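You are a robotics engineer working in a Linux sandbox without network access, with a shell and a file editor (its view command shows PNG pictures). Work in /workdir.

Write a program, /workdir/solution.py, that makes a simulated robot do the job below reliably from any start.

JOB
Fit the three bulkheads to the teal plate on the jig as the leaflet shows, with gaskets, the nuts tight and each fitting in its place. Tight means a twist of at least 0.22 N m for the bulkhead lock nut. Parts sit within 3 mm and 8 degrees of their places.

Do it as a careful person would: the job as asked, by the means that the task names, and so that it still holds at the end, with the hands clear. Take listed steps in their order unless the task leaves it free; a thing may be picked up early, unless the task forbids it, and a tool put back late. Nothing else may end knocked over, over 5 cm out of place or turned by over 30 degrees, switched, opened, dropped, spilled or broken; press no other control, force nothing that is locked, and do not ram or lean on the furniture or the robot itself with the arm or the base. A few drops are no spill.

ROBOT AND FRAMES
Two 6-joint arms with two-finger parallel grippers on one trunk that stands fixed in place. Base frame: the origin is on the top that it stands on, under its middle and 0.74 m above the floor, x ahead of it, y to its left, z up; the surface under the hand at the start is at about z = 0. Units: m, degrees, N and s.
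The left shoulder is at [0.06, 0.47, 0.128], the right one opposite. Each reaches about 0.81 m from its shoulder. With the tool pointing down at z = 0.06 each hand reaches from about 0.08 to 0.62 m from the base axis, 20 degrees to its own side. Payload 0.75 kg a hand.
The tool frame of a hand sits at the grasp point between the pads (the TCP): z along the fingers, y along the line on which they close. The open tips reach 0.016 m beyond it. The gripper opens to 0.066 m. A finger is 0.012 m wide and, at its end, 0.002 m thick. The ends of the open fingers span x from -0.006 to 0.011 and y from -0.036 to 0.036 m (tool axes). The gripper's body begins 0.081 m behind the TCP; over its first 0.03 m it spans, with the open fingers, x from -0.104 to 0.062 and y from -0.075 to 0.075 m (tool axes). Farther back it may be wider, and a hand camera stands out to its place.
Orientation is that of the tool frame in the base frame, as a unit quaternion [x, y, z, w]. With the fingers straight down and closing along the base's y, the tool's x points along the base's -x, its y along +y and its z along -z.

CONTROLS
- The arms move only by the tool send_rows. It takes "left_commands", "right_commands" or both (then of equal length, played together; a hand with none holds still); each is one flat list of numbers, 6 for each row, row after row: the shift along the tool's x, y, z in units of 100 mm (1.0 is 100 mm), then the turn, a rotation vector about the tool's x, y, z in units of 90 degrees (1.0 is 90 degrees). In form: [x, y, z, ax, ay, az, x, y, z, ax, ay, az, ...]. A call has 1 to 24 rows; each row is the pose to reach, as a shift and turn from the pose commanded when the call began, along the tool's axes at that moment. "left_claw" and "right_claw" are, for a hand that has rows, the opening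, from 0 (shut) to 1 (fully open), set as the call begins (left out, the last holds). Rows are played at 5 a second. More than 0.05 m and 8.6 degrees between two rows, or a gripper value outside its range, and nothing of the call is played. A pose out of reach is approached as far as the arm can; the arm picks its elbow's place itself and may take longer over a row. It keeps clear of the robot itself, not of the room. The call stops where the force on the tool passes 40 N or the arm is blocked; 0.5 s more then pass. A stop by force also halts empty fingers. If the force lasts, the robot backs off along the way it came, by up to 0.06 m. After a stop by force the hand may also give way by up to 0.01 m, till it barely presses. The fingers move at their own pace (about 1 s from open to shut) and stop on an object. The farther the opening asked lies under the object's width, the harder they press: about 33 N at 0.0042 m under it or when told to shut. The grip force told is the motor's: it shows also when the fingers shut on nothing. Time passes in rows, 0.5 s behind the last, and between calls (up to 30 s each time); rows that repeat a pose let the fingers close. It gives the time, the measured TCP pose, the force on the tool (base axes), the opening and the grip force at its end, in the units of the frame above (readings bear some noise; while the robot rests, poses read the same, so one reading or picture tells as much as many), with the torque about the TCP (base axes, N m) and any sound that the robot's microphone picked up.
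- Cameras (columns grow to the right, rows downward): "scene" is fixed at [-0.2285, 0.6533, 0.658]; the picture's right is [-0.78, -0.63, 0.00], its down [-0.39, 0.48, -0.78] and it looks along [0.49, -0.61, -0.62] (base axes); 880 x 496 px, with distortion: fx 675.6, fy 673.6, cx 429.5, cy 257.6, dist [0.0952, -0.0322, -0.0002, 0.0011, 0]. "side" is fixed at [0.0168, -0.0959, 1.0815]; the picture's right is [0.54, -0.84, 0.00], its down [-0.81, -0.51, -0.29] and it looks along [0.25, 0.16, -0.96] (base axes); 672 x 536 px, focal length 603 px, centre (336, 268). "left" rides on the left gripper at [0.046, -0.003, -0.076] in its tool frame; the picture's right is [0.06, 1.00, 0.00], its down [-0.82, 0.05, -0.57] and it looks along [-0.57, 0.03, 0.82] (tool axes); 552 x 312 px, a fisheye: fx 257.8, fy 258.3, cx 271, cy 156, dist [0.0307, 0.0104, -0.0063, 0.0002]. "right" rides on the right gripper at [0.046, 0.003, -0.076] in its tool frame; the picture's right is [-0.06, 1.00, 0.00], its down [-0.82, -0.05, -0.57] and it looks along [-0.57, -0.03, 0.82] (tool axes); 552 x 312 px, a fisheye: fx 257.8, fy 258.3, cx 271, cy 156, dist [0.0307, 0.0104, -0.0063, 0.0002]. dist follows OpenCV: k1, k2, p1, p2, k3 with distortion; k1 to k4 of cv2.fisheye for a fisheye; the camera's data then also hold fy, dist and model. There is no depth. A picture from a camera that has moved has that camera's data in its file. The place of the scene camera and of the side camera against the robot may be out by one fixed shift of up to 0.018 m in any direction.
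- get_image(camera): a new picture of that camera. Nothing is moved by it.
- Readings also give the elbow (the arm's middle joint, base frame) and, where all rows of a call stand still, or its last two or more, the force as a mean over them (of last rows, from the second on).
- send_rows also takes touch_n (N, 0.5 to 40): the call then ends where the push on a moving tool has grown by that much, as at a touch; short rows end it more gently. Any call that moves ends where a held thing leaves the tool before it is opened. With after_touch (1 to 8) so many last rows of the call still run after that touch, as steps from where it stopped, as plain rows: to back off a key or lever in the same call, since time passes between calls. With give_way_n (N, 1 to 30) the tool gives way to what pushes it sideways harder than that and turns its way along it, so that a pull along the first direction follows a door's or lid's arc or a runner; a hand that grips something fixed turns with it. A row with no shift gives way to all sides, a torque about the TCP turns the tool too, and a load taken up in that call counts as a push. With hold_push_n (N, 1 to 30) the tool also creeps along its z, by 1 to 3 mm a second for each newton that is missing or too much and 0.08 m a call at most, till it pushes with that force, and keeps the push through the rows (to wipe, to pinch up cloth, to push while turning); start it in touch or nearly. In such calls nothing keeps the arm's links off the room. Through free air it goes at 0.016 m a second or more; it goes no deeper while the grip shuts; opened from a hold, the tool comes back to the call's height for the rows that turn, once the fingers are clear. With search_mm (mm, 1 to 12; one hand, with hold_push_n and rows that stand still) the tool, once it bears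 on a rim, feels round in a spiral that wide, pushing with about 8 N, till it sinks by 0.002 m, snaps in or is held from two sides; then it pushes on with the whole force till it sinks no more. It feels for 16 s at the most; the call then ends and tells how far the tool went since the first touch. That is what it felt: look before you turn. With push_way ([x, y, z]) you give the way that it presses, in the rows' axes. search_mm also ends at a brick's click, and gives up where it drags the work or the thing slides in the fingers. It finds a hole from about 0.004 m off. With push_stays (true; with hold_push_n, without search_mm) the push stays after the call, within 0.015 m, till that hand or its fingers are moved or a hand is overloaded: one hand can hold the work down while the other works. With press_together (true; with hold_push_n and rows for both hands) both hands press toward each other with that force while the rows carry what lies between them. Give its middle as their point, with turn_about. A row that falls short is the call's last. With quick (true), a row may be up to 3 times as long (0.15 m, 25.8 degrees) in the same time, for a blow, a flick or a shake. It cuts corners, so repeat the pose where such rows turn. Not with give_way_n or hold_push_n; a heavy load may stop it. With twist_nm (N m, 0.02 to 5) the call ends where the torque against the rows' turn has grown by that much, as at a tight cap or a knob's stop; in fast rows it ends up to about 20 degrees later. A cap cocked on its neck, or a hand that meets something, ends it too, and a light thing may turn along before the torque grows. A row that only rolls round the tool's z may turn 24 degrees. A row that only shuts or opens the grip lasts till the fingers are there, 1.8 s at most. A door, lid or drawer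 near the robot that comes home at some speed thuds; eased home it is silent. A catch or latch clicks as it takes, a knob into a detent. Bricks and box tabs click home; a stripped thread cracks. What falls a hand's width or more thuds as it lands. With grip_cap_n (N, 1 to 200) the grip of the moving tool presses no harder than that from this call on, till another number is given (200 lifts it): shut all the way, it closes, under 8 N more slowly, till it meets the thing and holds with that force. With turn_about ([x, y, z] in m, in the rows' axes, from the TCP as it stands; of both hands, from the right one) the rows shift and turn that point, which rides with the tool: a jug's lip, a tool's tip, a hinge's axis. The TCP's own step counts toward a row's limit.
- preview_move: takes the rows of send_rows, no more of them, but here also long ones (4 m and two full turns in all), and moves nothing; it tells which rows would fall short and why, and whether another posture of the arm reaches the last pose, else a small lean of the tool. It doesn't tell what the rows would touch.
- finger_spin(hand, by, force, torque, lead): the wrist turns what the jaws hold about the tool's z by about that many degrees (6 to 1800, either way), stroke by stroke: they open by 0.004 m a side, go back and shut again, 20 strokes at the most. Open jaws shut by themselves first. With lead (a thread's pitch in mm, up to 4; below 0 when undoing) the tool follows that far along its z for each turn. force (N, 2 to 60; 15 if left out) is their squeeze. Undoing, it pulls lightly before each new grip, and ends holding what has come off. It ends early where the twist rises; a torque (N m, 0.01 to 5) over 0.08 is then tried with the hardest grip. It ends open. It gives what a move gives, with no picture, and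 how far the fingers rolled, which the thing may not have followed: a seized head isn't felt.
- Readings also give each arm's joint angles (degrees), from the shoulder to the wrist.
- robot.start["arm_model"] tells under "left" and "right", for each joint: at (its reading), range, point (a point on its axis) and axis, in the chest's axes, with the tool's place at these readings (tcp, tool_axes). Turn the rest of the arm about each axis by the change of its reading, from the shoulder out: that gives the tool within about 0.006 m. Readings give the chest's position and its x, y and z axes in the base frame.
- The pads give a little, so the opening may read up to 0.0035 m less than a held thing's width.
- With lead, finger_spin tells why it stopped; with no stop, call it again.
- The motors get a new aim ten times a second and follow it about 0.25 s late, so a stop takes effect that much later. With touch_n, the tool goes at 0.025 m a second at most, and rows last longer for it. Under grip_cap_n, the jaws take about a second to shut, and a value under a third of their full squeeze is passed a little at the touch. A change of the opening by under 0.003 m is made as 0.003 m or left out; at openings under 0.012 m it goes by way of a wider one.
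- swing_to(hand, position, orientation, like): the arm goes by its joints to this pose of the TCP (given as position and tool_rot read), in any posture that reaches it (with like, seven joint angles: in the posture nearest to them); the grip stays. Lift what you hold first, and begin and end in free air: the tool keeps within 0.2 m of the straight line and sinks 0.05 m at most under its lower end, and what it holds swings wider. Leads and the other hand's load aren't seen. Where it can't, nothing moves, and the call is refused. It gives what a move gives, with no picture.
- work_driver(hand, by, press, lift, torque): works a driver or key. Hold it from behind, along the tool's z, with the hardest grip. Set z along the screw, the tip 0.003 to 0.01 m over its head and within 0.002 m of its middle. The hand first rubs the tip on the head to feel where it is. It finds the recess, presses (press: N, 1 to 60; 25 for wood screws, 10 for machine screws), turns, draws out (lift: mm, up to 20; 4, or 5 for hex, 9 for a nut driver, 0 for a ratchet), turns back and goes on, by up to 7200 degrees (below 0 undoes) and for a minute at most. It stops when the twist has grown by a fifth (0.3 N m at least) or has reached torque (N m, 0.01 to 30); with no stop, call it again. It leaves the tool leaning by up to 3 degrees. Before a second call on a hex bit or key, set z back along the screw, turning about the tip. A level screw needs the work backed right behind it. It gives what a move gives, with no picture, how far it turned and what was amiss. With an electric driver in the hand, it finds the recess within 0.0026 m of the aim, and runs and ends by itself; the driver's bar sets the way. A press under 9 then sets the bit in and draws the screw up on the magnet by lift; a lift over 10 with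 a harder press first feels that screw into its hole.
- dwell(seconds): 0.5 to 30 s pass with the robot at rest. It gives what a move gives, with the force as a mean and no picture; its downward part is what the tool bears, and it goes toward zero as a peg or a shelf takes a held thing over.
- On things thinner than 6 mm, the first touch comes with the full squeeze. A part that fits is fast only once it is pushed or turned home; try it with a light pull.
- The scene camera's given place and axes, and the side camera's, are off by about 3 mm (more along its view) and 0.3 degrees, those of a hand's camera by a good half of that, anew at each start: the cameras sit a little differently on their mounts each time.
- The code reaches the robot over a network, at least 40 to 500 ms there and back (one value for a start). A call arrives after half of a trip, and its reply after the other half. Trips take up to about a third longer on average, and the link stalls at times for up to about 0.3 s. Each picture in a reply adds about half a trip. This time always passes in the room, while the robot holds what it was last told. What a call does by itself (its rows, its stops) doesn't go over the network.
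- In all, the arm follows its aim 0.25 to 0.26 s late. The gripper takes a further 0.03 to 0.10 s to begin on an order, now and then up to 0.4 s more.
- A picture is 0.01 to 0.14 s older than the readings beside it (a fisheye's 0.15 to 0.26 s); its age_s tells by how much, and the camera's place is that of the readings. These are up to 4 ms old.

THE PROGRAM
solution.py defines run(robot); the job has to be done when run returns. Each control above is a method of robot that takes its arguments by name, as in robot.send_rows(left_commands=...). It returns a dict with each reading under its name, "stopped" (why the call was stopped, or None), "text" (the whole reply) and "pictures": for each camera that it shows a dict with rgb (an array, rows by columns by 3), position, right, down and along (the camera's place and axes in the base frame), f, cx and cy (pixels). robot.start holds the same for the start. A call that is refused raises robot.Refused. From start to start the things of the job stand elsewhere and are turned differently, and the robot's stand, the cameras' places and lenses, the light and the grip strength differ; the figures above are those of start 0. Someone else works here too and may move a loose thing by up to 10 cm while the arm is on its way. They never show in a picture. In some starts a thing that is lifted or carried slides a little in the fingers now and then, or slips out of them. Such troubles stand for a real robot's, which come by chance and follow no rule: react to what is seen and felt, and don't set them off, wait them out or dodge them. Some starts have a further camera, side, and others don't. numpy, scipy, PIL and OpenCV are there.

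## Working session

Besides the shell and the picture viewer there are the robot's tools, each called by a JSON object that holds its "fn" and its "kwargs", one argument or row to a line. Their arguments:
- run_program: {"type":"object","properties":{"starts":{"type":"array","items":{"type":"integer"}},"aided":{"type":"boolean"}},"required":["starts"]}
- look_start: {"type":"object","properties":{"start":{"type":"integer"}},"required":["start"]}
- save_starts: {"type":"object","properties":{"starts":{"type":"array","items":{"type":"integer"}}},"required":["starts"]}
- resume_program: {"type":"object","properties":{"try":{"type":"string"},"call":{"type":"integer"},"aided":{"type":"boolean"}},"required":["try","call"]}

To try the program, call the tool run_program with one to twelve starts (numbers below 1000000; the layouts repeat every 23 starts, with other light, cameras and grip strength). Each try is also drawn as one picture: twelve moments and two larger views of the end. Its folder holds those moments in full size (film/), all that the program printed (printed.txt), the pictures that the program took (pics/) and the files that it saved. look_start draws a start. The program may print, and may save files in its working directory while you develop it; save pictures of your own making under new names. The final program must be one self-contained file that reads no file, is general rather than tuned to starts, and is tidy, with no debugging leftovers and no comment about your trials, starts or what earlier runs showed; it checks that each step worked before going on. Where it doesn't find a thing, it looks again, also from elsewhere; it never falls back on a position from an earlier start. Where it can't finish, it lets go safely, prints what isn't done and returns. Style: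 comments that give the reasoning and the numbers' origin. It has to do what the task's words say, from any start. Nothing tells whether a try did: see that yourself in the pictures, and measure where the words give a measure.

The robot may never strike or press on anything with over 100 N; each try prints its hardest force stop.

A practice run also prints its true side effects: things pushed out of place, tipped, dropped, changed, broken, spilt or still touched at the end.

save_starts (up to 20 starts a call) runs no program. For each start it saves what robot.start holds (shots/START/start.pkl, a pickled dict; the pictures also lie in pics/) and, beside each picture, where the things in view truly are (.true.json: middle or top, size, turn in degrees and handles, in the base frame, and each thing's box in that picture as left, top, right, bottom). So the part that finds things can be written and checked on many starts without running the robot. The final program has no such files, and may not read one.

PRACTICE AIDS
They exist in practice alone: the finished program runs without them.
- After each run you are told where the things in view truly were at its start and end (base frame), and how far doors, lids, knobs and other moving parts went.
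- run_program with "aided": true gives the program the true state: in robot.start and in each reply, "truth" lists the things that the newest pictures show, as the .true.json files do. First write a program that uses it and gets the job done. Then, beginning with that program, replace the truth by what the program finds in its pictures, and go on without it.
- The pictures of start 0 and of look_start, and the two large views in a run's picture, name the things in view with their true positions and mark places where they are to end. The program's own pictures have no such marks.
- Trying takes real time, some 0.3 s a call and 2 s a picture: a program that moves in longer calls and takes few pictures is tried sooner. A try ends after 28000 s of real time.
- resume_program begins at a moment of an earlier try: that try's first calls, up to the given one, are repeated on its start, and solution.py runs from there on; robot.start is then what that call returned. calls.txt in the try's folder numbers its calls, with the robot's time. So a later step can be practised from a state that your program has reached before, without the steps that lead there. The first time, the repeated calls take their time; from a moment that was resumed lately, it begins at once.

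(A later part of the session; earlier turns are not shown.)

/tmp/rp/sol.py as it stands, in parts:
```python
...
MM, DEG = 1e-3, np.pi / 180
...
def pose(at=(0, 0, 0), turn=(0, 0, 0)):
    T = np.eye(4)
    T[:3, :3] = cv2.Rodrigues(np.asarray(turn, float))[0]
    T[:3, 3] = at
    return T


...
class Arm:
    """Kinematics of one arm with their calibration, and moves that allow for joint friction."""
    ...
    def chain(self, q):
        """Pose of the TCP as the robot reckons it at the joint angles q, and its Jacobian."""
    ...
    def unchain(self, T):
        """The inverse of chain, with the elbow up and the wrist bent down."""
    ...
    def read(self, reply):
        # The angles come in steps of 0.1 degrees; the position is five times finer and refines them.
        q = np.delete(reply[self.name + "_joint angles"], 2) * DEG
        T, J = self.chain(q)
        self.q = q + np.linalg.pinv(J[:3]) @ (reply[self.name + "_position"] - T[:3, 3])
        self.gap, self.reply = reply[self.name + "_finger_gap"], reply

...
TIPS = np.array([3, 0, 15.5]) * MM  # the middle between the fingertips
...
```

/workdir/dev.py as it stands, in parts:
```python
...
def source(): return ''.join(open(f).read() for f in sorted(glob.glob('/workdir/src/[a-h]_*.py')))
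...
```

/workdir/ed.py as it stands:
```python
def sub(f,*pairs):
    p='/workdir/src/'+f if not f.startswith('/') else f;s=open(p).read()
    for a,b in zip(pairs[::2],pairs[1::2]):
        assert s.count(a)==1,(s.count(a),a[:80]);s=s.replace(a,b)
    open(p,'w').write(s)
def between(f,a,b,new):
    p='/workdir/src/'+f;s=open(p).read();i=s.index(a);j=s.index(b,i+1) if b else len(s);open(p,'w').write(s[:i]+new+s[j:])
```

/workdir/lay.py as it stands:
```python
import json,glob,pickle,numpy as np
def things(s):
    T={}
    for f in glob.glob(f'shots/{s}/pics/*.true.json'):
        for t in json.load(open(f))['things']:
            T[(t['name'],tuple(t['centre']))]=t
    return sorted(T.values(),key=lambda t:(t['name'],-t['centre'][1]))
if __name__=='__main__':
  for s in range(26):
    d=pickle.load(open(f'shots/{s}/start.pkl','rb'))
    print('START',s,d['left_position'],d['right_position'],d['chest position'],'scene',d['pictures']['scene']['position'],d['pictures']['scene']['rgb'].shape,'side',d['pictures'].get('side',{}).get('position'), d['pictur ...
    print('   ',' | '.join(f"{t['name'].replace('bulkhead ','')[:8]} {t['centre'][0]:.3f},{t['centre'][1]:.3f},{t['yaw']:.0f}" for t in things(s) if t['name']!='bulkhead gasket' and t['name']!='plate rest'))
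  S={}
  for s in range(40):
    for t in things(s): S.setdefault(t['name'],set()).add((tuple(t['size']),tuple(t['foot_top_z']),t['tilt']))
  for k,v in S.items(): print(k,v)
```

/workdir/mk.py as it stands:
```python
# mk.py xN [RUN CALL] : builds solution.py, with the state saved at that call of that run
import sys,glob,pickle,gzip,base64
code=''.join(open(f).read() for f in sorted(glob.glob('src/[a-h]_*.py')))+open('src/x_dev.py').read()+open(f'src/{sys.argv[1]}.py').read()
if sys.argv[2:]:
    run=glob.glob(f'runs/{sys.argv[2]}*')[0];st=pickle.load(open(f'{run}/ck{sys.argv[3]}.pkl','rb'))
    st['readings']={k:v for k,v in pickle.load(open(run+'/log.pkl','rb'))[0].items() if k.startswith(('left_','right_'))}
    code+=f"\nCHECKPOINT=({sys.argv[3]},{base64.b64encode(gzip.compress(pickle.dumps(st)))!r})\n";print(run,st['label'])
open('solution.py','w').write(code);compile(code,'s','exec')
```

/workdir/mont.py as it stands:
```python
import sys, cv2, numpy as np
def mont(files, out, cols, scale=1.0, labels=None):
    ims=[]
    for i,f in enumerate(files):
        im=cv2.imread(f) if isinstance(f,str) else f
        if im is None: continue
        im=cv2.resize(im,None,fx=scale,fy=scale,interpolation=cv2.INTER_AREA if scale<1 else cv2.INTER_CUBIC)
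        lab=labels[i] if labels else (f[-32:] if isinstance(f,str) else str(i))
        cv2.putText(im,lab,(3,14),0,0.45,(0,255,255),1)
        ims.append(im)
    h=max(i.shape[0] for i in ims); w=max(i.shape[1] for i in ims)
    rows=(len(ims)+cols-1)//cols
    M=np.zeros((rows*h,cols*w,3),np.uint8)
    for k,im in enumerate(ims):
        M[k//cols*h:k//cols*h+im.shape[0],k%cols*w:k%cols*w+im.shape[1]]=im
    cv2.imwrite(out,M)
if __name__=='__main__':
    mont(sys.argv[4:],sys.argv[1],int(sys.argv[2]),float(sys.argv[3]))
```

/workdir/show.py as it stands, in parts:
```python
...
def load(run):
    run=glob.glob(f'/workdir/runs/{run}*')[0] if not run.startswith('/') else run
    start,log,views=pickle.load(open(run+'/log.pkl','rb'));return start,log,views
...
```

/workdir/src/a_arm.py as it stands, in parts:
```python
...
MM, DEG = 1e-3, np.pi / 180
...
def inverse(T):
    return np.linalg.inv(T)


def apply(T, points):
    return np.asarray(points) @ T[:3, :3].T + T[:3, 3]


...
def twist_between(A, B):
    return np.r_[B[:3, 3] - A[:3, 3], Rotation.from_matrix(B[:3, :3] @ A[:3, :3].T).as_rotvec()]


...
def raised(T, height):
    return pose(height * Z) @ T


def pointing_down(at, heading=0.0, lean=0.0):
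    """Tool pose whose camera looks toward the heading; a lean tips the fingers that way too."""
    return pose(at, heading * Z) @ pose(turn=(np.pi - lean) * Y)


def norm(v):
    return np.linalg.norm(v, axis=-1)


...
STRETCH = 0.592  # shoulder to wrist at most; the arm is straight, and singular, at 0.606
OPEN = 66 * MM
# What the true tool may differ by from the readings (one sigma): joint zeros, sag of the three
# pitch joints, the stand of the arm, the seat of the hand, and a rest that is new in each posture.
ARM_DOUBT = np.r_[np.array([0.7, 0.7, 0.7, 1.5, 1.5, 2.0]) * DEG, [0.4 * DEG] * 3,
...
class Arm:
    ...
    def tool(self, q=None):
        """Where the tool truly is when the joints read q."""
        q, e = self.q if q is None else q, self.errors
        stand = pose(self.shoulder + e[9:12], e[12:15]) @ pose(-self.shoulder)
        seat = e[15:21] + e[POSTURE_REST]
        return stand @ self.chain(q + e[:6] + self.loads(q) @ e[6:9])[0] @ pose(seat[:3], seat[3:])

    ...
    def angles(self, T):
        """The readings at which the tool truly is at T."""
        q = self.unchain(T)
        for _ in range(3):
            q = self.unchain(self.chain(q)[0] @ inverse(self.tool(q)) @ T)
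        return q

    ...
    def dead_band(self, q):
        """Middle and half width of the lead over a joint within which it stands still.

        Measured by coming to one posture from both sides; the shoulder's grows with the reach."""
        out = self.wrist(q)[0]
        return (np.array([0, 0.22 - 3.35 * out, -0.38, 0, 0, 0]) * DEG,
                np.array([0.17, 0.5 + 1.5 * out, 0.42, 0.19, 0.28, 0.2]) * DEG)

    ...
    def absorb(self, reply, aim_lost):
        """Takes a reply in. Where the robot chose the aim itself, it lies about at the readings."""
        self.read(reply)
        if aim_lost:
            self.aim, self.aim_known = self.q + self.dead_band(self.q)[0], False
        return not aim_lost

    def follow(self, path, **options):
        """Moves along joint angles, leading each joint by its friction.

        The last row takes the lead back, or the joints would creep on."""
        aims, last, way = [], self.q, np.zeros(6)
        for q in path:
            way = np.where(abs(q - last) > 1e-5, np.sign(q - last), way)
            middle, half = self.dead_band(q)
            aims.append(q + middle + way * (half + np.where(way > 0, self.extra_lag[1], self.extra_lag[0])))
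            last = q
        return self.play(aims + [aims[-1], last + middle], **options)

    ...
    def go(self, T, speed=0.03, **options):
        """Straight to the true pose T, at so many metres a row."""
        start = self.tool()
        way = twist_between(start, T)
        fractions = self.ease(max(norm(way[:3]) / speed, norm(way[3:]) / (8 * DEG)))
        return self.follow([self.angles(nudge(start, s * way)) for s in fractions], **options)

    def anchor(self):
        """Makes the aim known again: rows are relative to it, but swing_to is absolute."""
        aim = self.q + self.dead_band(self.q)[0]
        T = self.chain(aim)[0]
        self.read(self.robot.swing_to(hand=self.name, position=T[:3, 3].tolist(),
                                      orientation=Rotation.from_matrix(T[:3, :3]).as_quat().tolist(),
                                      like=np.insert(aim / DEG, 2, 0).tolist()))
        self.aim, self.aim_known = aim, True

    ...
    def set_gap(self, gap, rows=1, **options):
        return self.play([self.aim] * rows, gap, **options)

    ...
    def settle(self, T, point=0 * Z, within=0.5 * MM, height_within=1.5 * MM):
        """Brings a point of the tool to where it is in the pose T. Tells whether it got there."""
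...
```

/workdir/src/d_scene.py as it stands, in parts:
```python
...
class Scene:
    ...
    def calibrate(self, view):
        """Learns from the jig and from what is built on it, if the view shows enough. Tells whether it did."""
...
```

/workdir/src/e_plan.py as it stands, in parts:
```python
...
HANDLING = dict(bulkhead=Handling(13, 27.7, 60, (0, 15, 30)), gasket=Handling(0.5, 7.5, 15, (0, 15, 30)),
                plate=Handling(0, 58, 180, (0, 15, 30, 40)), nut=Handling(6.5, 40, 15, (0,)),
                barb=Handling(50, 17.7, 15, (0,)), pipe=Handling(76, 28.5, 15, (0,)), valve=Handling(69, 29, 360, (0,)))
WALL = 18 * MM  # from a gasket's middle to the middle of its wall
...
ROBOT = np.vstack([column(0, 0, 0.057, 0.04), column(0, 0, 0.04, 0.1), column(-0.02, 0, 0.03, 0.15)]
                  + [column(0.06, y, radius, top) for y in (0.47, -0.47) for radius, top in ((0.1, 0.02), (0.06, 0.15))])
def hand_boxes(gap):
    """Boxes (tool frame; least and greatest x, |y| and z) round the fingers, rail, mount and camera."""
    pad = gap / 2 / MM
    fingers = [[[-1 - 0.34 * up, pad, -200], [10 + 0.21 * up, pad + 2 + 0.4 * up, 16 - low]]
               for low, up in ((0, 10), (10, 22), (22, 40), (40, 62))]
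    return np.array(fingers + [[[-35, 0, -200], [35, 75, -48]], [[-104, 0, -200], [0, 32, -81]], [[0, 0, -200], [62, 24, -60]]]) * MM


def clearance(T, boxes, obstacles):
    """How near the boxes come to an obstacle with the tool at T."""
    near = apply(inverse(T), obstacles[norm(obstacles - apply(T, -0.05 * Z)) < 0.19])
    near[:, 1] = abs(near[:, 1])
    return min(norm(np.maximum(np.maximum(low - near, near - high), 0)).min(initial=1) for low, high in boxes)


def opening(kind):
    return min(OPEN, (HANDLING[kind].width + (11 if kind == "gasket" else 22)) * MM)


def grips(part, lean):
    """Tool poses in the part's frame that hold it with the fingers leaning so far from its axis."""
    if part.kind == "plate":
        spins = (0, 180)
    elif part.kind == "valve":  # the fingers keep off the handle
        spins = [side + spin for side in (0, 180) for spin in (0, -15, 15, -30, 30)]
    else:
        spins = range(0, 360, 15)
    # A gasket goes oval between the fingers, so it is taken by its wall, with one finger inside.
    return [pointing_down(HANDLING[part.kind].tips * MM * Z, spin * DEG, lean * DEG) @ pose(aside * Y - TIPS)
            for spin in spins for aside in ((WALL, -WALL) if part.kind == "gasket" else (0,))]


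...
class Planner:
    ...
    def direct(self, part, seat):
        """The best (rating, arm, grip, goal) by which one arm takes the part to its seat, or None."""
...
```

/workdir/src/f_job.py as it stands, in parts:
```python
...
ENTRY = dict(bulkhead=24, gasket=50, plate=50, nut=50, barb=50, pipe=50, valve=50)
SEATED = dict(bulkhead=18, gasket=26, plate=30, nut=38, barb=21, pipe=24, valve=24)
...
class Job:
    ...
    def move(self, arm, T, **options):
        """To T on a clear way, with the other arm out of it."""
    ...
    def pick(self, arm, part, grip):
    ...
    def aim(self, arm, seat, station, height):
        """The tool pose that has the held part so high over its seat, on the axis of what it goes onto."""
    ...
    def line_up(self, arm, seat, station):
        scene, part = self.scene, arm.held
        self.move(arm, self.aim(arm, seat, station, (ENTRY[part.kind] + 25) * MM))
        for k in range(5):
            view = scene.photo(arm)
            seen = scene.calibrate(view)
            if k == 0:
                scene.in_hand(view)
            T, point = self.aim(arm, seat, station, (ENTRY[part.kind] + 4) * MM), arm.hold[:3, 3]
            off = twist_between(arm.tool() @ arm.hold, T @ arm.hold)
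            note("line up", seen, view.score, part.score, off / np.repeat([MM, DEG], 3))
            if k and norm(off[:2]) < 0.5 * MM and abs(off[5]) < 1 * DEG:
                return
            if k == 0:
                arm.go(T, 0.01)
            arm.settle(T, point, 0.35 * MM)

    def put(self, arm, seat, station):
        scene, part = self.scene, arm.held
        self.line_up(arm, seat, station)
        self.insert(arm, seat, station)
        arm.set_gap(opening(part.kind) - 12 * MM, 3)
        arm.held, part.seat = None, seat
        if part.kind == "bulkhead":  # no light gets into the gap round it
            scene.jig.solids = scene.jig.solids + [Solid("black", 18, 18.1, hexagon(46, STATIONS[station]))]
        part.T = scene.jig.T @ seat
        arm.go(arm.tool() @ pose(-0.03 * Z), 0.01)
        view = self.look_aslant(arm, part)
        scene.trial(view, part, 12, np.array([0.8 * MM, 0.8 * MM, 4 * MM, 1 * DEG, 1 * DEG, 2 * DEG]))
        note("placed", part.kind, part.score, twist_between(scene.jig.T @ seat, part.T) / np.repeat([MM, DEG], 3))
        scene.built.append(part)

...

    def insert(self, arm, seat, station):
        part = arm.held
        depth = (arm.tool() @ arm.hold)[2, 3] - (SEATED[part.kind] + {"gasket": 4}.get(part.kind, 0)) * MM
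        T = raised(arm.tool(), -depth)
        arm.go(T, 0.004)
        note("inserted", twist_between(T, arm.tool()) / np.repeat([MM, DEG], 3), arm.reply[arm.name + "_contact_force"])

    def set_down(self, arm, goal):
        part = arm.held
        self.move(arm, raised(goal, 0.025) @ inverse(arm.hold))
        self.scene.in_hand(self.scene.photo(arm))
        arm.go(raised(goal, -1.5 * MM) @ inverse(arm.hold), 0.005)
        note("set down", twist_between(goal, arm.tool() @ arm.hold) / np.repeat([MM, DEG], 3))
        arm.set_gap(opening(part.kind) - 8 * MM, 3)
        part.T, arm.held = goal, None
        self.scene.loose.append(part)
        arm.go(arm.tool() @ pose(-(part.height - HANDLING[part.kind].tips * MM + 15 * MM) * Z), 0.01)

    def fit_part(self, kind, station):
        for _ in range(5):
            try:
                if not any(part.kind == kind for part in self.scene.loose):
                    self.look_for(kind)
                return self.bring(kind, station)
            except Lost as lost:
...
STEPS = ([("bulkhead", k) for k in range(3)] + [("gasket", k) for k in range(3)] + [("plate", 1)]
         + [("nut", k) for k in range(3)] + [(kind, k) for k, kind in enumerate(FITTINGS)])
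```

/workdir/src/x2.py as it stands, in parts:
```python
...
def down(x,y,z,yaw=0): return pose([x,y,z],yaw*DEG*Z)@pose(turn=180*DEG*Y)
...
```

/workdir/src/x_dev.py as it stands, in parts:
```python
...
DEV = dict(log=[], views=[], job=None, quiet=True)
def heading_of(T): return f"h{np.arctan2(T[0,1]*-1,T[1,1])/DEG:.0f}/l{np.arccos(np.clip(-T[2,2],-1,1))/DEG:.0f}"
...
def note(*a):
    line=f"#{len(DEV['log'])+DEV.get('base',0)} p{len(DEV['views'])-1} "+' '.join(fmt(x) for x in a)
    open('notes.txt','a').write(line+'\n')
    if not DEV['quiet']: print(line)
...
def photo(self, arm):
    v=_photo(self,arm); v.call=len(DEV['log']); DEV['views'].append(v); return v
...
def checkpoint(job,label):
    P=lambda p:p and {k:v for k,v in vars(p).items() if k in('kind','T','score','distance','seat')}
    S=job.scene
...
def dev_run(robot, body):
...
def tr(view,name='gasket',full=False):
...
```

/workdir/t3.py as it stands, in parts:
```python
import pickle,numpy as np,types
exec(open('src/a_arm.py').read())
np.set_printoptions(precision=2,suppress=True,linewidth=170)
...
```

{"fn": "resume_program", "kwargs": {
  "try": "016_start1",
  "call": 203,
  "aided": true
}}

```text
start 1: the program ran to its end; ended at 709 s after 87 calls; force stops 0; side effects: none; picture: runs/017_start1/film.png
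truly, at the start (base frame, m): bulkhead plate middle [0.193, 0.333, 0.024], turned -95.0 degrees; small bulkhead middle [0.044, 0.118, 0.016], turned 116.0 degrees; bulkhead gasket middle [0.264, 0.078, 0.019], turned -94.0 degrees; small bulkhead middle [0.328, 0.153, 0.016], turned -93.0 degrees; bulkhead gasket middle [0.26, 0.008, 0.019], turned -94.0 degrees; small bulkhead middle [0.329, 0.301, 0.016], turned 3.0 degrees; bulkhead gasket middle [0.255, -0.062, 0.019], turned -94.0 degrees; drain valve middle [0.41, -0.297, 0.044], turned 104.0 degrees; overflow pipe middle [0.132, -0.359, 0.048], turned 140.0 degrees; return barb middle [0.281, -0.418, 0.037], turned -34.0 degrees; bulkhead lock nut middle [0.023, -0.265, 0.008], turned 172.0 degrees; bulkhead lock nut middle [0.09, -0.104, 0.008], turned 158.0 degrees; bulkhead lock nut middle [0.319, -0.207, 0.008], turned -73.0 degrees; bulkhead leaflet middle [0.487, 0.096, 0.133], turned -94.0 degrees; gasket board middle [0.26, 0.008, 0.009], turned -94.0 degrees; fitting board middle [0.225, -0.28, 0.014], turned -90.0 degrees
truly, at the end (base frame, m): bulkhead plate middle [0.193, 0.333, 0.024], turned -95.0 degrees; small bulkhead middle [0.158, -0.001, 0.034], turned 90.0 degrees; bulkhead gasket middle [0.158, 0.084, 0.032], turned -86.0 degrees; small bulkhead middle [0.158, -0.085, 0.034], turned -150.0 degrees; bulkhead gasket middle [0.251, -0.041, 0.019], turned -4.0 degrees; small bulkhead middle [0.158, 0.084, 0.034], turned -30.0 degrees; bulkhead gasket middle [0.159, 0.0, 0.051], turned -89.0 degrees; drain valve middle [0.41, -0.297, 0.044], turned 104.0 degrees; overflow pipe middle [0.132, -0.359, 0.048], turned 140.0 degrees; return barb middle [0.281, -0.418, 0.037], turned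 -34.0 degrees; bulkhead lock nut middle [0.023, -0.265, 0.008], turned 172.0 degrees; bulkhead lock nut middle [0.09, -0.104, 0.008], turned 158.0 degrees; bulkhead lock nut middle [0.319, -0.207, 0.008], turned -73.0 degrees; gasket board middle [0.26, 0.008, 0.009], turned -94.0 degrees; plate rest middle [0.193, 0.333, 0.01], turned -95.0 degrees; bulkhead leaflet middle [0.487, 0.096, 0.133], turned -94.0 degrees
```

```bash
cd /workdir && cat runs/017*/notes.txt | cut -c1-190
```

```text
#220 p0 2 51 [67.6 9.7 17.8] [-1.0 -1.7 -2.5] gasket [0.251, -0.041, 0.019] tilt 0 yaw -4.0
#223 p1 2 46 [67.3 9.8 18.4] [-3.7 -7.5 -2.7] gasket [0.251, -0.041, 0.019] tilt 0 yaw -4.0
#226 p2 2 40 [68.4 10.0 19.5] [-3.1 -7.6 -2.9] gasket [0.251, -0.041, 0.019] tilt 0 yaw -4.0
#229 p3 2 34 [67.4 9.7 17.9] [-2.5 -6.9 -3.4] gasket [0.251, -0.041, 0.019] tilt 0 yaw -4.0
#232 p4 2 30 [68.0 9.3 18.1] [-3.5 -6.2 -3.4] gasket [0.251, -0.041, 0.019] tilt 0 yaw -4.0
#235 p5 2 27 [67.4 9.3 17.9] [-2.6 -4.3 -3.2] gasket [0.251, -0.041, 0.019] tilt 0 yaw -4.0
#253 p6 1 51 [73.2 9.9 17.8] [-4.3 -9.5 -3.8] gasket [0.159, 0.0, 0.051] tilt 2 yaw -89.0
#256 p7 1 46 [73.6 9.6 19.3] [-4.0 -9.7 -2.7] gasket [0.251, -0.041, 0.019] tilt 0 yaw -4.0
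#259 p8 1 40 [72.7 10.2 20.0] [-4.7 -9.9 -2.5] gasket [0.251, -0.041, 0.019] tilt 0 yaw -4.0
#262 p9 1 34 [73.6 9.8 18.3] [-2.3 -6.6 -3.3] gasket [0.251, -0.041, 0.019] tilt 0 yaw -4.0
#265 p10 1 30 [73.3 9.9 19.1] [-3.1 -8.1 -2.6] gasket [0.251, -0.041, 0.019] tilt 0 yaw -4.0
#268 p11 1 27 [73.3 9.3 18.3] [-3.5 -9.5 -4.5] gasket [0.251, -0.041, 0.019] tilt 0 yaw -4.0
#279 p12 0 51 [0.0 -1.8 0.2] [2.9 -10.4 3.3] gasket [0.157, 0.085, 0.05] tilt 1 yaw -86.0
#281 p13 0 46 [0.3 -2.1 3.0] [0.8 2.2 -0.8] gasket [0.157, 0.084, 0.048] tilt 0 yaw -86.0
#283 p14 0 40 [1.1 -2.9 7.4] [0.9 -3.4 7.4] gasket [0.158, 0.083, 0.046] tilt 0 yaw -86.0
#285 p15 0 34 [1.1 -2.6 10.8] [-1.9 6.8 7.3] gasket [0.158, 0.084, 0.042] tilt 12 yaw -86.0
#287 p16 0 30 [1.0 -2.4 10.0] [-0.7 7.4 6.1] gasket [0.158, 0.084, 0.038] tilt 7 yaw -86.0
#289 p17 0 27 [1.1 -2.5 6.9] [1.0 -3.2 8.3] gasket [0.158, 0.084, 0.032] tilt 0 yaw -86.0
```

```bash
cd /workdir && wc -l runs/01[4-7]*/calls.txt; head -3 runs/016*/calls.txt | cut -c1-200; tail -3 runs/016*/calls.txt | cut -c1-200; echo; sed -n '125,130p;150,165p;200,206p' runs/017*/calls.txt | cut -c1-120; python - <<'E'
import pickle
s,log,v=pickle.load(open('runs/017_start1/log.pkl','rb'))
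print(log[0][0],log[0][2]['text'][:900]);print(log[1][2]['text'][-300:])
s,log,v=pickle.load(open('runs/016_start1/log.pkl','rb'))
print(log[-1][0],log[-1][2]['right_position'],log[-1][2]['t'])
E
```

```text
  237 runs/014_start1/calls.txt
  194 runs/015_start1/calls.txt
  203 runs/016_start1/calls.txt
  290 runs/017_start1/calls.txt
  924 total
1 1.1 s swing_to
2 5.9 s send_rows
3 7.1 s swing_to
201 400.2 s send_rows
202 400.7 s get_image
203 403.3 s send_rows

125 268.8 s send_rows
126 271.0 s send_rows
127 271.4 s get_image
128 275.5 s send_rows
129 275.9 s get_image
130 278.7 s send_rows
150 308.6 s get_image
151 311.2 s send_rows
152 315.4 s send_rows
153 319.0 s send_rows
154 322.9 s send_rows
155 326.8 s send_rows
156 327.2 s get_image
157 329.8 s send_rows
158 330.2 s get_image
159 332.4 s send_rows
160 334.0 s send_rows
161 336.2 s send_rows
162 338.5 s send_rows
163 339.0 s get_image
164 340.8 s send_rows
165 343.6 s send_rows
200 397.0 s get_image
201 399.6 s send_rows
202 400.0 s get_image
203 402.7 s send_rows
204 404.5 s send_rows
205 408.3 s send_rows
206 412.8 s send_rows
send_rows t: 404.5
left_position: [0.2963, 0.4986, 0.2519]
left_tool_rot: [0.022, 1.0, 0.005, -0.007]
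left_contact_force: [-0.6, 0.1, -0.1]
left_torque: [0.03, -0.01, 0.02]
left_finger_gap: 0.0187
left_finger_force: 0.1
left_joint angles: [-6.3, -22.3, 0.0, 107.8, -0.6, 95.2, -8.9]
left_elbow: [0.002, 0.464, 0.4281]
right_position: [0.2355, -0.0757, 0.1092]
right_tool_rot: [-0.695, 0.719, -0.027, -0.002]
right_contact_force: [-2.3, -4.8, -2.0]
right_torque: [0.24, -0.11, -0.01]
right_finger_gap: 0.033
right_finger_force: 0.1
right_joint angles: [67.2, 17.9, 0.0, 88.8, -2.9, 74.7, -20.1]
right_elbow: [0.1178, -0.3331, 0.395]
right joints allow a turn about the tool's z of: [190.0, -150.0]
chest position: [0.0001, -0.0001, 0.128]
chest axes: [[1.0, 0.0, 0.0], [0.0, 1.0, 0.0], [0.0, 0.0, 1.0]]
 0.033
right_finger_force: 0.0
right_joint angles: [67.1, 19.3, 0.0, 90.3, -2.9, 72.2, -19.9]
right_elbow: [0.12, -0.3268, 0.3909]
right joints allow a turn about the tool's z of: [190.0, -150.0]
chest position: [0.0001, -0.0001, 0.128]
chest axes: [[1.0, 0.0, 0.0], [0.0, 1.0, 0.0], [0.0, 0.0, 1.0]]
send_rows [0.144, -0.0894, 0.0977] 403.3
```

```bash
cd /workdir && cat > t10.py <<'E'
from dev import *
exec(source())
def series(run,name,aim0=None):
    s,log,v=pickle.load(open(glob.glob(f'runs/{run}*')[0]+'/log.pkl','rb'))
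    a=Arm(types.SimpleNamespace(start=s),name);C=None if aim0 is None else a.chain(aim0)[0];out=[]
    for n,k,r in log:
        if isinstance(r,str): continue
        if n=='swing_to' and k['hand']==name: C=pose(k['position'],Rotation.from_quat(k['orientation']).as_rotvec())
        elif n=='send_rows' and name+'_commands' in k and C is not None:
            c=np.array(k[name+'_commands'][-6:]);C=C@pose(c[:3]*.1,c[3:]*90*DEG)
            if r['stopped']: C=None
        else: continue
        if C is None: continue
        a.read(r);J=a.chain(a.q)[1]
        out.append(np.r_[a.unchain(C)-a.q,J.T@np.r_[r[name+'_contact_force'],r[name+'_torque']],a.q,r[name+'_contact_force']])
    return np.array(out)
if __name__=='__main__':
  A=np.vstack([series('014','left'),series('014','right')])
  ck=pickle.load(open('runs/016_start1/ck203.pkl','rb'));B=series('017','left',ck['arms'][0]['aim'])
  for j in range(6):
    p=np.polyfit(A[:,j],-A[:,6+j],1);print(j,p,np.std(np.polyval(p,A[:,j])+A[:,6+j]),np.std(A[:,6+j]))
  print(np.c_[B[-9:,:6]/DEG,-B[-9:,6:12],B[-9:,-3:]])
E
python t10.py
```

```text
0 [30.85 -0.02] 0.25435572995673966 0.2621020850095898
1 [10.42 -0.19] 0.7979217951525486 0.8020718849434543
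2 [129.59   0.81] 1.5958586643443329 1.6477633452965805
3 [ 7.05 -0.02] 0.13325968782208739 0.13389607297389872
4 [100.27   0.09] 0.876005767348835 0.9155843311044978
5 [ 1.69 -0.  ] 0.02577570638117259 0.026243822080747436
[[  0.02  -1.18  -0.32  -0.    -0.31  -0.     0.14  -1.08  -1.44   0.15  -0.67  -0.    -0.2    2.2   -1.8 ]
 [ -0.    -1.17  -0.19  -0.01  -0.21  -0.     0.13  -0.53   0.05   0.13   0.25   0.01   0.7   -1.3   -1.4 ]
 [ -0.09  -1.42   0.1    0.08  -0.22  -0.03   0.08   1.61   4.12   0.15   1.79   0.01   2.9  -10.4    3.3 ]
 [ -0.    -0.95  -0.02  -0.08  -0.08   0.07   0.53  -0.16  -0.58   0.31  -0.11  -0.     0.8    2.2   -0.8 ]
 [  0.05  -0.43   0.14  -0.    -0.25   0.06  -0.02   2.87   2.82   0.15   0.37   0.03   0.9   -3.4    7.4 ]
 [  0.     0.15  -0.01   0.12  -0.3   -0.14  -0.05   2.66  -0.27  -0.1   -1.21  -0.01  -1.9    6.8    7.3 ]
 [  0.05   0.05  -0.04  -0.    -0.31  -0.04   0.45   2.1   -0.75   0.17  -1.3    0.02  -0.7    7.4    6.1 ]
 [  0.06  -0.34  -0.09   0.    -0.06   0.26  -0.05   3.29   3.02   0.24   0.36   0.12   1.    -3.2    8.3 ]
 [ -0.1   -0.99  -0.3   -0.08   0.11   0.07   0.39  -0.65  -0.65   0.19  -0.06  -0.02   0.7    1.    -1.8 ]]
```

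```bash
cd /workdir && python - <<'E'
from ed import *
sub('a_arm.py',
"def follow(self, path, **options):","def follow(self, path, push=0 * Z, **options):",
"""        \"\"\"Moves along joint angles, leading each joint by its friction.
""","""        \"\"\"Moves along joint angles, leading each joint by its friction and by what a push bends it.
""",
"""            middle, half = self.dead_band(q)
""","""            middle, half = self.dead_band(q)
            middle += push @ self.chain(q)[1][:3] / STIFFNESS
""",
"OPEN = 66 * MM\n","OPEN = 66 * MM\nSTIFFNESS = np.array([80, 80, 80, 10, 10, 10])  # N m a radian, from pushes on the jig\n",
"    def anchor(self):",'''    def press(self, T, most):
        """Pushes straight down to T, as hard as it takes, up to so many newtons. Returns the height that is left."""
        force, left = 0, (self.tool() - T)[2, 3]
        while left > 0.8 * MM and force <= most:
            step, before = min(left + 0.5 * MM, 5 * MM), left
            if not self.follow([self.angles(raised(T, left - step))], -force * Z):
                break
            left = (self.tool() - T)[2, 3]
            note("press", force, twist_between(T, self.tool()) / np.repeat([MM, DEG], 3), self.reply[self.name + "_contact_force"])
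            force += 4 if before - left < step / 2 else 0
        self.follow([self.q])
        return left

    def anchor(self):''')
sub('f_job.py',
"""        self.move(arm, self.aim(arm, seat, station, (ENTRY[part.kind] + 25) * MM))
""","""        above = self.aim(arm, seat, station, (ENTRY[part.kind] + 25) * MM)
        if part.kind == "plate":  # it would hide the jig, so the first look is from beside it
            self.move(arm, min((pose(side * scene.jig.T[:3, 1]) @ above for side in (-0.06, 0.06)),
                               key=lambda T: norm(T[:3, 3] - arm.shoulder) + clearance(T, hand_boxes(OPEN), ROBOT) ** -1 * 0.002))
            scene.calibrate(scene.photo(arm))
            arm.go(self.aim(arm, seat, station, (ENTRY[part.kind] + 25) * MM), 0.02)
        else:
            self.move(arm, above)
""",
"""            view = scene.photo(arm)
            seen = scene.calibrate(view)
""","""            view = scene.photo(arm)
            was = arm.tool()
            seen = scene.calibrate(view)
            note("calibrated", (arm.tool() - was)[:3, 3] * 1e3)
""",
"""        arm.set_gap(opening(part.kind) - 12 * MM, 3)
        arm.held, part.seat = None, seat
""","""        arm.set_gap(HANDLING[part.kind].width * MM + 10 * MM, 3)
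        arm.held, part.seat = None, seat
        if part.kind == "gasket":
            self.push_gasket(arm, part)
""")
between('f_job.py',"    def insert(self","    def set_down",'''    def insert(self, arm, seat, station):
        part = arm.held
        if part.kind == "gasket":  # as low as the inner finger can go
            T = self.aim(arm, seat, station, 50 * MM)
            T = raised(T, 50.5 * MM - apply(T, TIPS)[2])
            arm.go(T, 0.004)
            arm.settle(T, arm.hold[:3, 3], 0.5 * MM, 0.6 * MM)
            part.T = arm.tool() @ arm.hold
            return
        T = raised(arm.tool(), SEATED[part.kind] * MM - (arm.tool() @ arm.hold)[2, 3])
        left = arm.press(T, 12)
        note("inserted", left * 1e3)

    def push_gasket(self, arm, part):
        """The gasket clings to the stub; a fingertip on either side slides it down."""
        T = arm.tool()
        T[:3, 3] += np.r_[part.T[:2, 3], 58 * MM] - apply(T, TIPS + 2 * MM * X)
        arm.go(raised(arm.tool(), 8 * MM), 0.01)
        arm.go(T, 0.01, gap=35 * MM)
        arm.settle(T, TIPS, 0.8 * MM)
        left = arm.press(raised(T, -28.5 * MM), 28)
        note("pushed", left * 1e3, tr(self.scene.photo(arm)))

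''')
E
cat > src/x10.py <<'E'
def body(job):
    for kind,k in STEPS[len(job.scene.built):7]:
        job.fit_part(kind,k);note(tr(DEV['views'][-1],kind))
    arm=DEV['views'][-1].arm;S=job.scene
    T=pointing_down(apply(S.jig.T,[-42*MM,0,.045]),-90*DEG*arm.side)@pose(-TIPS)
    job.move(arm,raised(T,.02),gap=.01);arm.go(T,.01);arm.press(raised(T,-.02),0);q=arm.q.copy()
    for F in (0,8,16,24,30,24,16,8,0):
        arm.follow([q,q,q],-F*Z);note(F,arm.reply[arm.name+'_contact_force'],(arm.q-q)/DEG,arm.tool()[:3,3]*1e3)
    arm.go(raised(T,.02))
def run(robot): dev_run(robot,body)
E
python mk.py x10 014 127
```

```text
runs/014_start1 ('gasket', 0)
```

{"fn": "resume_program", "kwargs": {
  "try": "014_start1",
  "call": 127,
  "aided": true
}}

```text
start 1: the program ran to its end; ended at 560 s after 162 calls; force stops 7, the hardest at 59 N; side effects: none; picture: runs/018_start1/film.png
truly, at the start (base frame, m): bulkhead plate middle [0.193, 0.333, 0.024], turned -95.0 degrees; small bulkhead middle [0.044, 0.118, 0.016], turned 116.0 degrees; bulkhead gasket middle [0.264, 0.078, 0.019], turned -94.0 degrees; small bulkhead middle [0.328, 0.153, 0.016], turned -93.0 degrees; bulkhead gasket middle [0.26, 0.008, 0.019], turned -94.0 degrees; small bulkhead middle [0.329, 0.301, 0.016], turned 3.0 degrees; bulkhead gasket middle [0.255, -0.062, 0.019], turned -94.0 degrees; drain valve middle [0.41, -0.297, 0.044], turned 104.0 degrees; overflow pipe middle [0.132, -0.359, 0.048], turned 140.0 degrees; return barb middle [0.281, -0.418, 0.037], turned -34.0 degrees; bulkhead lock nut middle [0.023, -0.265, 0.008], turned 172.0 degrees; bulkhead lock nut middle [0.09, -0.104, 0.008], turned 158.0 degrees; bulkhead lock nut middle [0.319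, -0.207, 0.008], turned -73.0 degrees; bulkhead leaflet middle [0.487, 0.096, 0.133], turned -94.0 degrees; gasket board middle [0.26, 0.008, 0.009], turned -94.0 degrees; fitting board middle [0.225, -0.28, 0.014], turned -90.0 degrees
truly, at the end (base frame, m): bulkhead plate middle [0.157, 0.0, 0.034], turned -90.0 degrees; small bulkhead middle [0.158, 0.0, 0.034], turned 90.0 degrees; small bulkhead middle [0.158, -0.085, 0.034], turned -150.0 degrees; small bulkhead middle [0.158, 0.085, 0.034], turned -30.0 degrees; drain valve middle [0.41, -0.297, 0.044], turned 104.0 degrees; overflow pipe middle [0.132, -0.359, 0.048], turned 140.0 degrees; return barb middle [0.281, -0.418, 0.037], turned -34.0 degrees; bulkhead lock nut middle [0.023, -0.265, 0.008], turned 172.0 degrees; bulkhead lock nut middle [0.09, -0.104, 0.008], turned 158.0 degrees; bulkhead lock nut middle [0.319, -0.207, 0.008], turned -73.0 degrees; gasket board middle [0.26, 0.008, 0.009], turned -94.0 degrees; plate rest middle [0.193, 0.333, 0.01], turned -95.0 degrees; bulkhead leaflet middle [0.487, 0.096, 0.133], turned -94.0 degrees; fitting board middle [0.225, -0.28, 0.014], turned -90.0 degrees
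```

```bash
cd /workdir && cat runs/018*/notes.txt | cut -c1-130
```

```text
#127 p-1 == gasket 0
#127 p-1 direct gasket 0 left 1.96 [0.268 0.078 0.017] h-93/l0 h-90/l0
#133 p1 gripped gasket 6.50 29.70 [0.063 0.530 -0.101]
#135 p2 hold 0.30 0.90 [0.5 -0.0 0.5 -0.1 -0.7 -0.0]
#138 p3 calibrated [0.1 0.4 -0.4]
#138 p3 line up True 0.62 0.68 [-0.4 -1.0 -21.6 0.1 0.2 0.1]
#140 p4 calibrated [0.195 0.302 -0.086]
#140 p4 line up True 0.67 0.68 [-0.3 0.0 1.0 -0.0 0.1 0.1]
#147 p4 press 0 [-0.3 -0.3 23.4 -0.3 -0.0 0.1] [-0.9 4.5 -3.2]
#148 p4 press 0 [-0.0 -0.7 21.6 -0.4 -0.2 -0.2] [1.7 -2.9 2.9]
#149 p4 press 4 [-0.4 0.3 15.7 -0.2 -0.0 -0.1] [-0.9 1.5 6.2]
#150 p4 press 4 [0.0 0.5 9.2 0.2 0.0 -0.0] [1.9 -3.7 10.1]
#151 p4 press 4 [-0.5 1.7 0.2 0.5 0.1 -0.1] [0.5 0.2 3.4]
#153 p5 pushed 0.19 gasket [0.158, 0.086, 0.028] tilt 0 yaw -87.0
#157 p6 placed gasket 0.49 [-0.1 0.6 0.9 -0.1 0.5 0.0]
#157 p6 gasket [0.158, 0.086, 0.028] tilt 0 yaw -87.0
#157 p6 == gasket 1
#157 p6 direct gasket 1 right 1.92 [0.260 -0.062 0.017] h87/l0 h105/l0
#166 p8 gripped gasket 6.70 30.10 [0.2 -0.4 -0.6]
#168 p9 hold 0.27 0.90 [0.7 -0.3 -0.0 0.3 -0.5 0.0]
#171 p10 calibrated [2.6 -3.8 -0.4]
#171 p10 line up True 0.53 0.87 [-0.8 3.9 -21.7 -0.2 -0.2 -0.1]
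#181 p11 calibrated [0.2 -0.8 -0.2]
#181 p11 line up True 0.58 0.87 [-0.3 -0.1 -0.2 -0.2 0.0 -0.1]
#188 p11 press 0 [-0.1 0.1 23.3 0.1 -0.0 -0.2] [1.6 6.8 1.1]
#189 p11 press 0 [0.5 0.8 21.5 0.5 -0.2 0.2] [0.8 7.1 4.1]
#190 p11 press 4 [0.1 -0.3 12.7 -0.3 0.2 -0.0] [2.0 3.3 7.9]
#191 p11 press 4 [0.2 -0.4 5.6 -0.3 0.1 -0.2] [1.6 6.2 9.8]
#192 p11 STOP send_rows stopped in row 3 (right hand): the force on the tool passed its limit at 40 N (the readings are from after
#194 p12 pushed 5.56 gasket [0.158, 0.0, 0.028] tilt 0 yaw -77.0
#199 p13 placed gasket 0.47 [0.0 -0.4 1.0 0.0 0.5 0.0]
#199 p13 gasket [0.158, 0.0, 0.028] tilt 0 yaw -77.0
#199 p13 == gasket 2
#199 p13 direct gasket 2 right 1.91 [0.264 0.008 0.017] h87/l0 h90/l0
#209 p15 gripped gasket 6.50 30.00 [0.2 0.1 -0.5]
#211 p16 hold 0.27 0.92 [0.8 -0.2 0.2 0.1 -0.4 0.0]
#214 p17 calibrated [0.039 -0.640 -0.014]
#214 p17 line up True 0.59 0.79 [0.3 -0.5 -22.2 -0.1 -0.0 0.3]
#222 p18 calibrated [0.116 -0.172 -0.021]
#222 p18 line up True 0.56 0.79 [-0.1 0.4 -0.9 0.0 0.1 0.1]
#229 p18 press 0 [0.5 -0.4 23.9 0.1 0.1 -0.2] [-1.0 -2.7 -2.1]
#230 p18 press 0 [0.4 0.9 23.4 0.5 -0.1 0.0] [0.6 2.7 8.0]
#231 p18 press 4 [0.5 -0.1 16.8 -0.0 -0.0 -0.1] [0.3 5.7 8.1]
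#232 p18 press 4 [-0.2 -0.3 10.5 -0.1 0.2 0.3] [1.1 6.2 11.8]
#233 p18 press 4 [-0.2 -1.9 1.4 -0.6 0.1 -0.2] [1.6 2.8 5.4]
#234 p18 press 4 [-0.2 -1.8 1.4 -0.0 0.2 0.2] [0.5 -0.6 12.7]
#235 p18 press 8 [-0.2 -1.9 1.6 0.1 0.2 0.1] [3.2 6.2 30.3]
#236 p18 STOP send_rows stopped in row 3 (right hand): the force on the tool passed its limit at 44 N (the readings are from after
#238 p19 pushed 1.56 gasket [0.157, -0.085, 0.028] tilt 0 yaw -93.0
#243 p20 placed gasket 0.45 [-0.1 -0.4 1.6 0.3 0.2 0.0]
#243 p20 gasket [0.157, -0.085, 0.028] tilt 0 yaw -93.0
#243 p20 == plate 1
#243 p20 direct plate 1 left 1.94 [0.197 0.335 0.020] h-94/l0 h-90/l0
#252 p22 gripped plate 57.30 29.60 [-0.2 0.8 -1.2]
#254 p23 hold 0.74 0.90 [-0.5 -0.1 0.2 -0.1 -0.1 -0.1]
#260 p25 calibrated [0.0 0.0 0.0]
#260 p25 line up False 0 0.84 [-0.4 0.7 -19.4 -0.2 0.0 0.0]
#262 p26 calibrated [0.0 0.0 0.0]
#262 p26 line up False 0 0.84 [0.1 -0.3 0.1 -0.2 -0.0 -0.0]
#263 p26 press 0 [-0.6 -0.2 19.6 -0.1 0.1 -0.2] [-0.5 -0.2 -2.6]
#264 p26 press 0 [0.6 0.6 14.9 0.1 -0.1 0.0] [0.5 -0.3 -2.3]
#265 p26 press 0 [-0.5 0.1 10.8 -0.0 -0.0 -0.2] [-1.0 1.4 -2.3]
#266 p26 press 0 [-0.3 -0.2 6.4 -0.2 0.0 0.1] [0.1 3.9 -3.3]
#267 p26 press 0 [0.5 0.3 2.1 0.0 -0.1 -0.3] [-0.9 3.2 -2.2]
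#268 p26 press 0 [-0.5 -0.2 0.5 -0.1 0.0 0.1] [-0.4 1.3 -1.5]
#269 p26 inserted 0.46
#273 p27 placed plate 0.97 [-0.2 0.2 -0.1 -0.2 0.1 0.1]
#273 p27 plate [0.157, 0.001, 0.034] tilt 0 yaw -90.0
#276 p27 press 0 [0.6 -0.7 18.3 -0.2 -0.0 -0.1] [1.5 -5.7 1.1]
#277 p27 press 0 [0.0 -0.9 14.6 -0.3 0.0 -0.1] [-2.1 2.9 -2.4]
#278 p27 press 0 [0.3 -0.9 12.9 -0.4 -0.1 -0.1] [-1.8 4.9 -2.1]
#280 p27 0 [-0.6 -1.3 -2.0] [-0.0 -0.0 -0.1 -0.0 0.0 0.0] [163.7 38.8 53.9]
#281 p27 8 [1.7 -5.8 20.7] [-0.0 -0.1 0.2 -0.0 -0.2 0.0] [163.7 39.6 53.3]
#282 p27 STOP send_rows stopped in row 3 (left hand): the force on the tool passed its limit at 44 N (the readings are from after 
#282 p27 16 [-1.3 5.7 -2.1] [-0.0 -0.1 0.3 0.0 -0.2 0.0] [163.7 39.7 53.4]
#283 p27 STOP send_rows stopped in row 3 (left hand): the force on the tool passed its limit at 58 N (the readings are from after 
#283 p27 24 [0.2 5.4 -1.1] [-0.0 -0.2 0.3 -0.1 -0.2 0.0] [163.8 39.9 53.4]
#284 p27 STOP send_rows stopped in row 3 (left hand): the force on the tool passed its limit at 59 N (the readings are from after 
#284 p27 30 [-0.3 1.7 3.3] [-0.1 -0.2 0.4 -0.1 -0.3 0.0] [164.2 40.3 53.2]
#285 p27 STOP send_rows stopped in row 4 (left hand): the force on the tool passed its limit at 49 N (the readings are from after 
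#285 p27 24 [-0.5 3.5 1.8] [-0.1 -0.2 0.4 -0.1 -0.2 -0.1] [164.4 40.6 53.2]
#286 p27 STOP send_rows stopped in row 4 (left hand): the force on the tool passed its limit at 46 N (the readings are from after 
#286 p27 16 [-0.8 4.9 -1.3] [-0.1 -0.2 0.5 -0.1 -0.2 0.0] [163.9 40.9 53.1]
#287 p27 8 [1.4 -3.4 25.5] [-0.1 -0.1 0.3 -0.1 -0.0 0.0] [163.9 40.9 53.0]
#288 p27 0 [1.4 -3.9 2.9] [-0.0 0.0 -0.0 -0.0 0.2 0.0] [163.8 39.7 53.4]
```

```bash
cd /workdir && python - <<'E'
from ed import *
sub('a_arm.py',"np.array([80, 80, 80, 10, 10, 10])","np.array([240, 240, 240, 30, 30, 30])",
"force += 4 if before","force += 5 if before")
sub('f_job.py',"-28.5 * MM), 28)","-27.2 * MM), 25)")
sub('e_plan.py',"""    return [pointing_down(HANDLING[part.kind].tips * MM * Z, spin * DEG, lean * DEG) @ pose(aside * Y - TIPS)
            for spin in spins for aside in ((WALL, -WALL) if part.kind == "gasket" else (0,))]""",
"""    # A nut has to be on the axis that the wrist spins about.
    shifts = dict(gasket=(WALL * Y, -WALL * Y), nut=(TIPS * X,)).get(part.kind, (0,))
    return [pointing_down(HANDLING[part.kind].tips * MM * Z, spin * DEG, lean * DEG) @ pose(shift - TIPS)
            for spin in spins for shift in shifts]""")
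E
cat > src/x11.py <<'E'
def body(job):
    S=job.scene
    for kind,k in STEPS[len(job.scene.built):7]: job.fit_part(kind,k)
    checkpoint(job,'nuts')
    k=2;seat=job.seat('nut',k)
    plans=[(p,part) for part in S.loose if part.kind=='nut' for p in [job.planner.direct(part,S.jig.T@seat)] if p]
    (r,arm,grip,goal),part=max(plans,key=lambda e:e[0][0])
    note('plan',k,arm.name,r,heading_of(part.T@grip),heading_of(goal@grip))
    seat=inverse(S.jig.T)@goal
    job.pick(arm,part,grip);note(tr(DEV['views'][-1],'nut'),(arm.hold[:3,3])*1e3)
    job.line_up(arm,seat,k)
    left=arm.press(job.aim(arm,seat,k,38*MM),5);note('left',left*1e3,tr(S.photo(arm),'nut'))
    checkpoint(job,'spin')
    for i in range(8):
        r=job.robot.finger_spin(hand=arm.name,by=360,force=15,torque=0.3,lead=2);arm.absorb(r,True)
        note(r['text'].split('t: ')[0][:400],r['stopped'],[k for k in r if not k.startswith(('left','right','chest'))].__repr__())
        note(arm.tool()[:3,3]*1e3,arm.q/DEG,arm.gap*1e3,tr(S.photo(arm),'nut'))
def run(robot): dev_run(robot,body)
E
python mk.py x11 014 127
```

```text
runs/014_start1 ('gasket', 0)
```

{"fn": "resume_program", "kwargs": {
  "try": "014_start1",
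  "call": 127,
  "aided": true
}}

```text
start 1: the program ran to its end; ended at 565 s after 159 calls; force stops 0; side effects: none; picture: runs/019_start1/film.png
truly, at the start (base frame, m): bulkhead plate middle [0.193, 0.333, 0.024], turned -95.0 degrees; small bulkhead middle [0.044, 0.118, 0.016], turned 116.0 degrees; bulkhead gasket middle [0.264, 0.078, 0.019], turned -94.0 degrees; small bulkhead middle [0.328, 0.153, 0.016], turned -93.0 degrees; bulkhead gasket middle [0.26, 0.008, 0.019], turned -94.0 degrees; small bulkhead middle [0.329, 0.301, 0.016], turned 3.0 degrees; bulkhead gasket middle [0.255, -0.062, 0.019], turned -94.0 degrees; drain valve middle [0.41, -0.297, 0.044], turned 104.0 degrees; overflow pipe middle [0.132, -0.359, 0.048], turned 140.0 degrees; return barb middle [0.281, -0.418, 0.037], turned -34.0 degrees; bulkhead lock nut middle [0.023, -0.265, 0.008], turned 172.0 degrees; bulkhead lock nut middle [0.09, -0.104, 0.008], turned 158.0 degrees; bulkhead lock nut middle [0.319, -0.207, 0.008], turned -73.0 degrees; bulkhead leaflet middle [0.487, 0.096, 0.133], turned -94.0 degrees; gasket board middle [0.26, 0.008, 0.009], turned -94.0 degrees; fitting board middle [0.225, -0.28, 0.014], turned -90.0 degrees
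truly, at the end (base frame, m): bulkhead plate middle [0.158, 0.0, 0.034], turned -90.0 degrees; small bulkhead middle [0.158, 0.0, 0.034], turned 90.0 degrees; small bulkhead middle [0.158, -0.085, 0.034], turned -150.0 degrees; small bulkhead middle [0.158, 0.085, 0.034], turned -30.0 degrees; drain valve middle [0.41, -0.297, 0.044], turned 104.0 degrees; overflow pipe middle [0.132, -0.359, 0.048], turned 140.0 degrees; return barb middle [0.281, -0.418, 0.037], turned -34.0 degrees; bulkhead lock nut middle [0.023, -0.265, 0.008], turned 172.0 degrees; bulkhead lock nut middle [0.09, -0.104, 0.008], turned 158.0 degrees; bulkhead lock nut middle [0.319, -0.207, 0.008], turned -73.0 degrees; fitting board middle [0.225, -0.28, 0.014], turned -90.0 degrees; plate rest middle [0.193, 0.333, 0.01], turned -95.0 degrees; gasket board middle [0.26, 0.008, 0.009], turned -94.0 degrees
Traceback (most recent call last):
  File "solution.py", line 1584, in dev_run
    try: body(job)
         ~~~~^^^^^
  File "solution.py", line 1602, in body
    job.pick(arm,part,grip);note(tr(DEV['views'][-1],'nut'),(arm.hold[:3,3])*1e3)
    ~~~~~~~~^^^^^^^^^^^^^^^
  File "solution.py", line 1362, in pick
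    self.look_closely(arm, part)
    ~~~~~~~~~~~~~~~~~^^^^^^^^^^^
  File "solution.py", line 1353, in look_closely
    raise Lost(part)
<run_path>.Lost: the nut is not where it should be
```

```bash
cd /workdir && grep -E "pushed|placed|STOP|lost" runs/019*/notes.txt | cut -c1-130; sed -n '/plan 2/,$p' runs/019*/notes.txt | cut -c1-420
```

```text
#157 p5 pushed -1.55 gasket [0.158, 0.086, 0.028] tilt 0 yaw -86.0
#161 p6 placed gasket 0.45 [0.0 0.5 0.3 -0.4 0.3 0.0]
#203 p12 pushed -0.43 gasket [0.158, 0.0, 0.028] tilt 0 yaw -77.0
#207 p13 placed gasket 0.51 [0.1 -0.4 2.2 0.4 0.6 0.0]
#245 p19 pushed 0.29 gasket [0.157, -0.086, 0.028] tilt 0 yaw -94.0
#249 p20 placed gasket 0.41 [-0.1 -0.6 1.4 0.5 -0.0 0.1]
#279 p27 placed plate 0.96 [-0.1 -0.1 0.1 -0.2 -0.0 0.1]
#279 p27 plan 2 right 1.98 h98/l0 h75/l0
Traceback (most recent call last):
  File "solution.py", line 1584, in dev_run
    try: body(job)
         ~~~~^^^^^
  File "solution.py", line 1602, in body
    job.pick(arm,part,grip);note(tr(DEV['views'][-1],'nut'),(arm.hold[:3,3])*1e3)
    ~~~~~~~~^^^^^^^^^^^^^^^
  File "solution.py", line 1362, in pick
    self.look_closely(arm, part)
    ~~~~~~~~~~~~~~~~~^^^^^^^^^^^
  File "solution.py", line 1353, in look_closely
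    raise Lost(part)
<run_path>.Lost: the nut is not where it should be
```

```bash
cd /workdir && ls runs/019*/ck*; python - <<'E'
import pickle
s,log,v=pickle.load(open('runs/019_start1/log.pkl','rb'));print(len(v),[(k,(T[:3,3]*1e3).round(),round(sc,2)) for k,T,sc in v[-2][4][1] if k=='nut'],[(k,(T[:3,3]*1e3).round(),round(sc,2)) for k,T,sc in v[-1][4][1] if k in('nut','bulkhead')])
E
python show.py 019 28,29 1.5 2 - g
```

```text
runs/019_start1/ck127.pkl
runs/019_start1/ck161.pkl
runs/019_start1/ck207.pkl
runs/019_start1/ck249.pkl
runs/019_start1/ck279.pkl
runs/019_start1/ck286.pkl
30 [('nut', array([  96., -104.,    0.]), np.float64(0.57)), ('nut', array([ 323., -206.,   -0.]), np.float64(0.9)), ('nut', array([  30., -266.,    0.]), np.float64(0.49))] [('bulkhead', array([163.,  86.,  18.]), np.float64(0.34)), ('bulkhead', array([164.,   1.,  18.]), np.float64(0.28)), ('bulkhead', array([164., -84.,  18.]), np.float64(0.43)), ('nut', array([  97., -102.,    0.]), np.float64(0.76)), ('nut', array([ 323., -206.,   -0.]), np.float64(0.9))]
```

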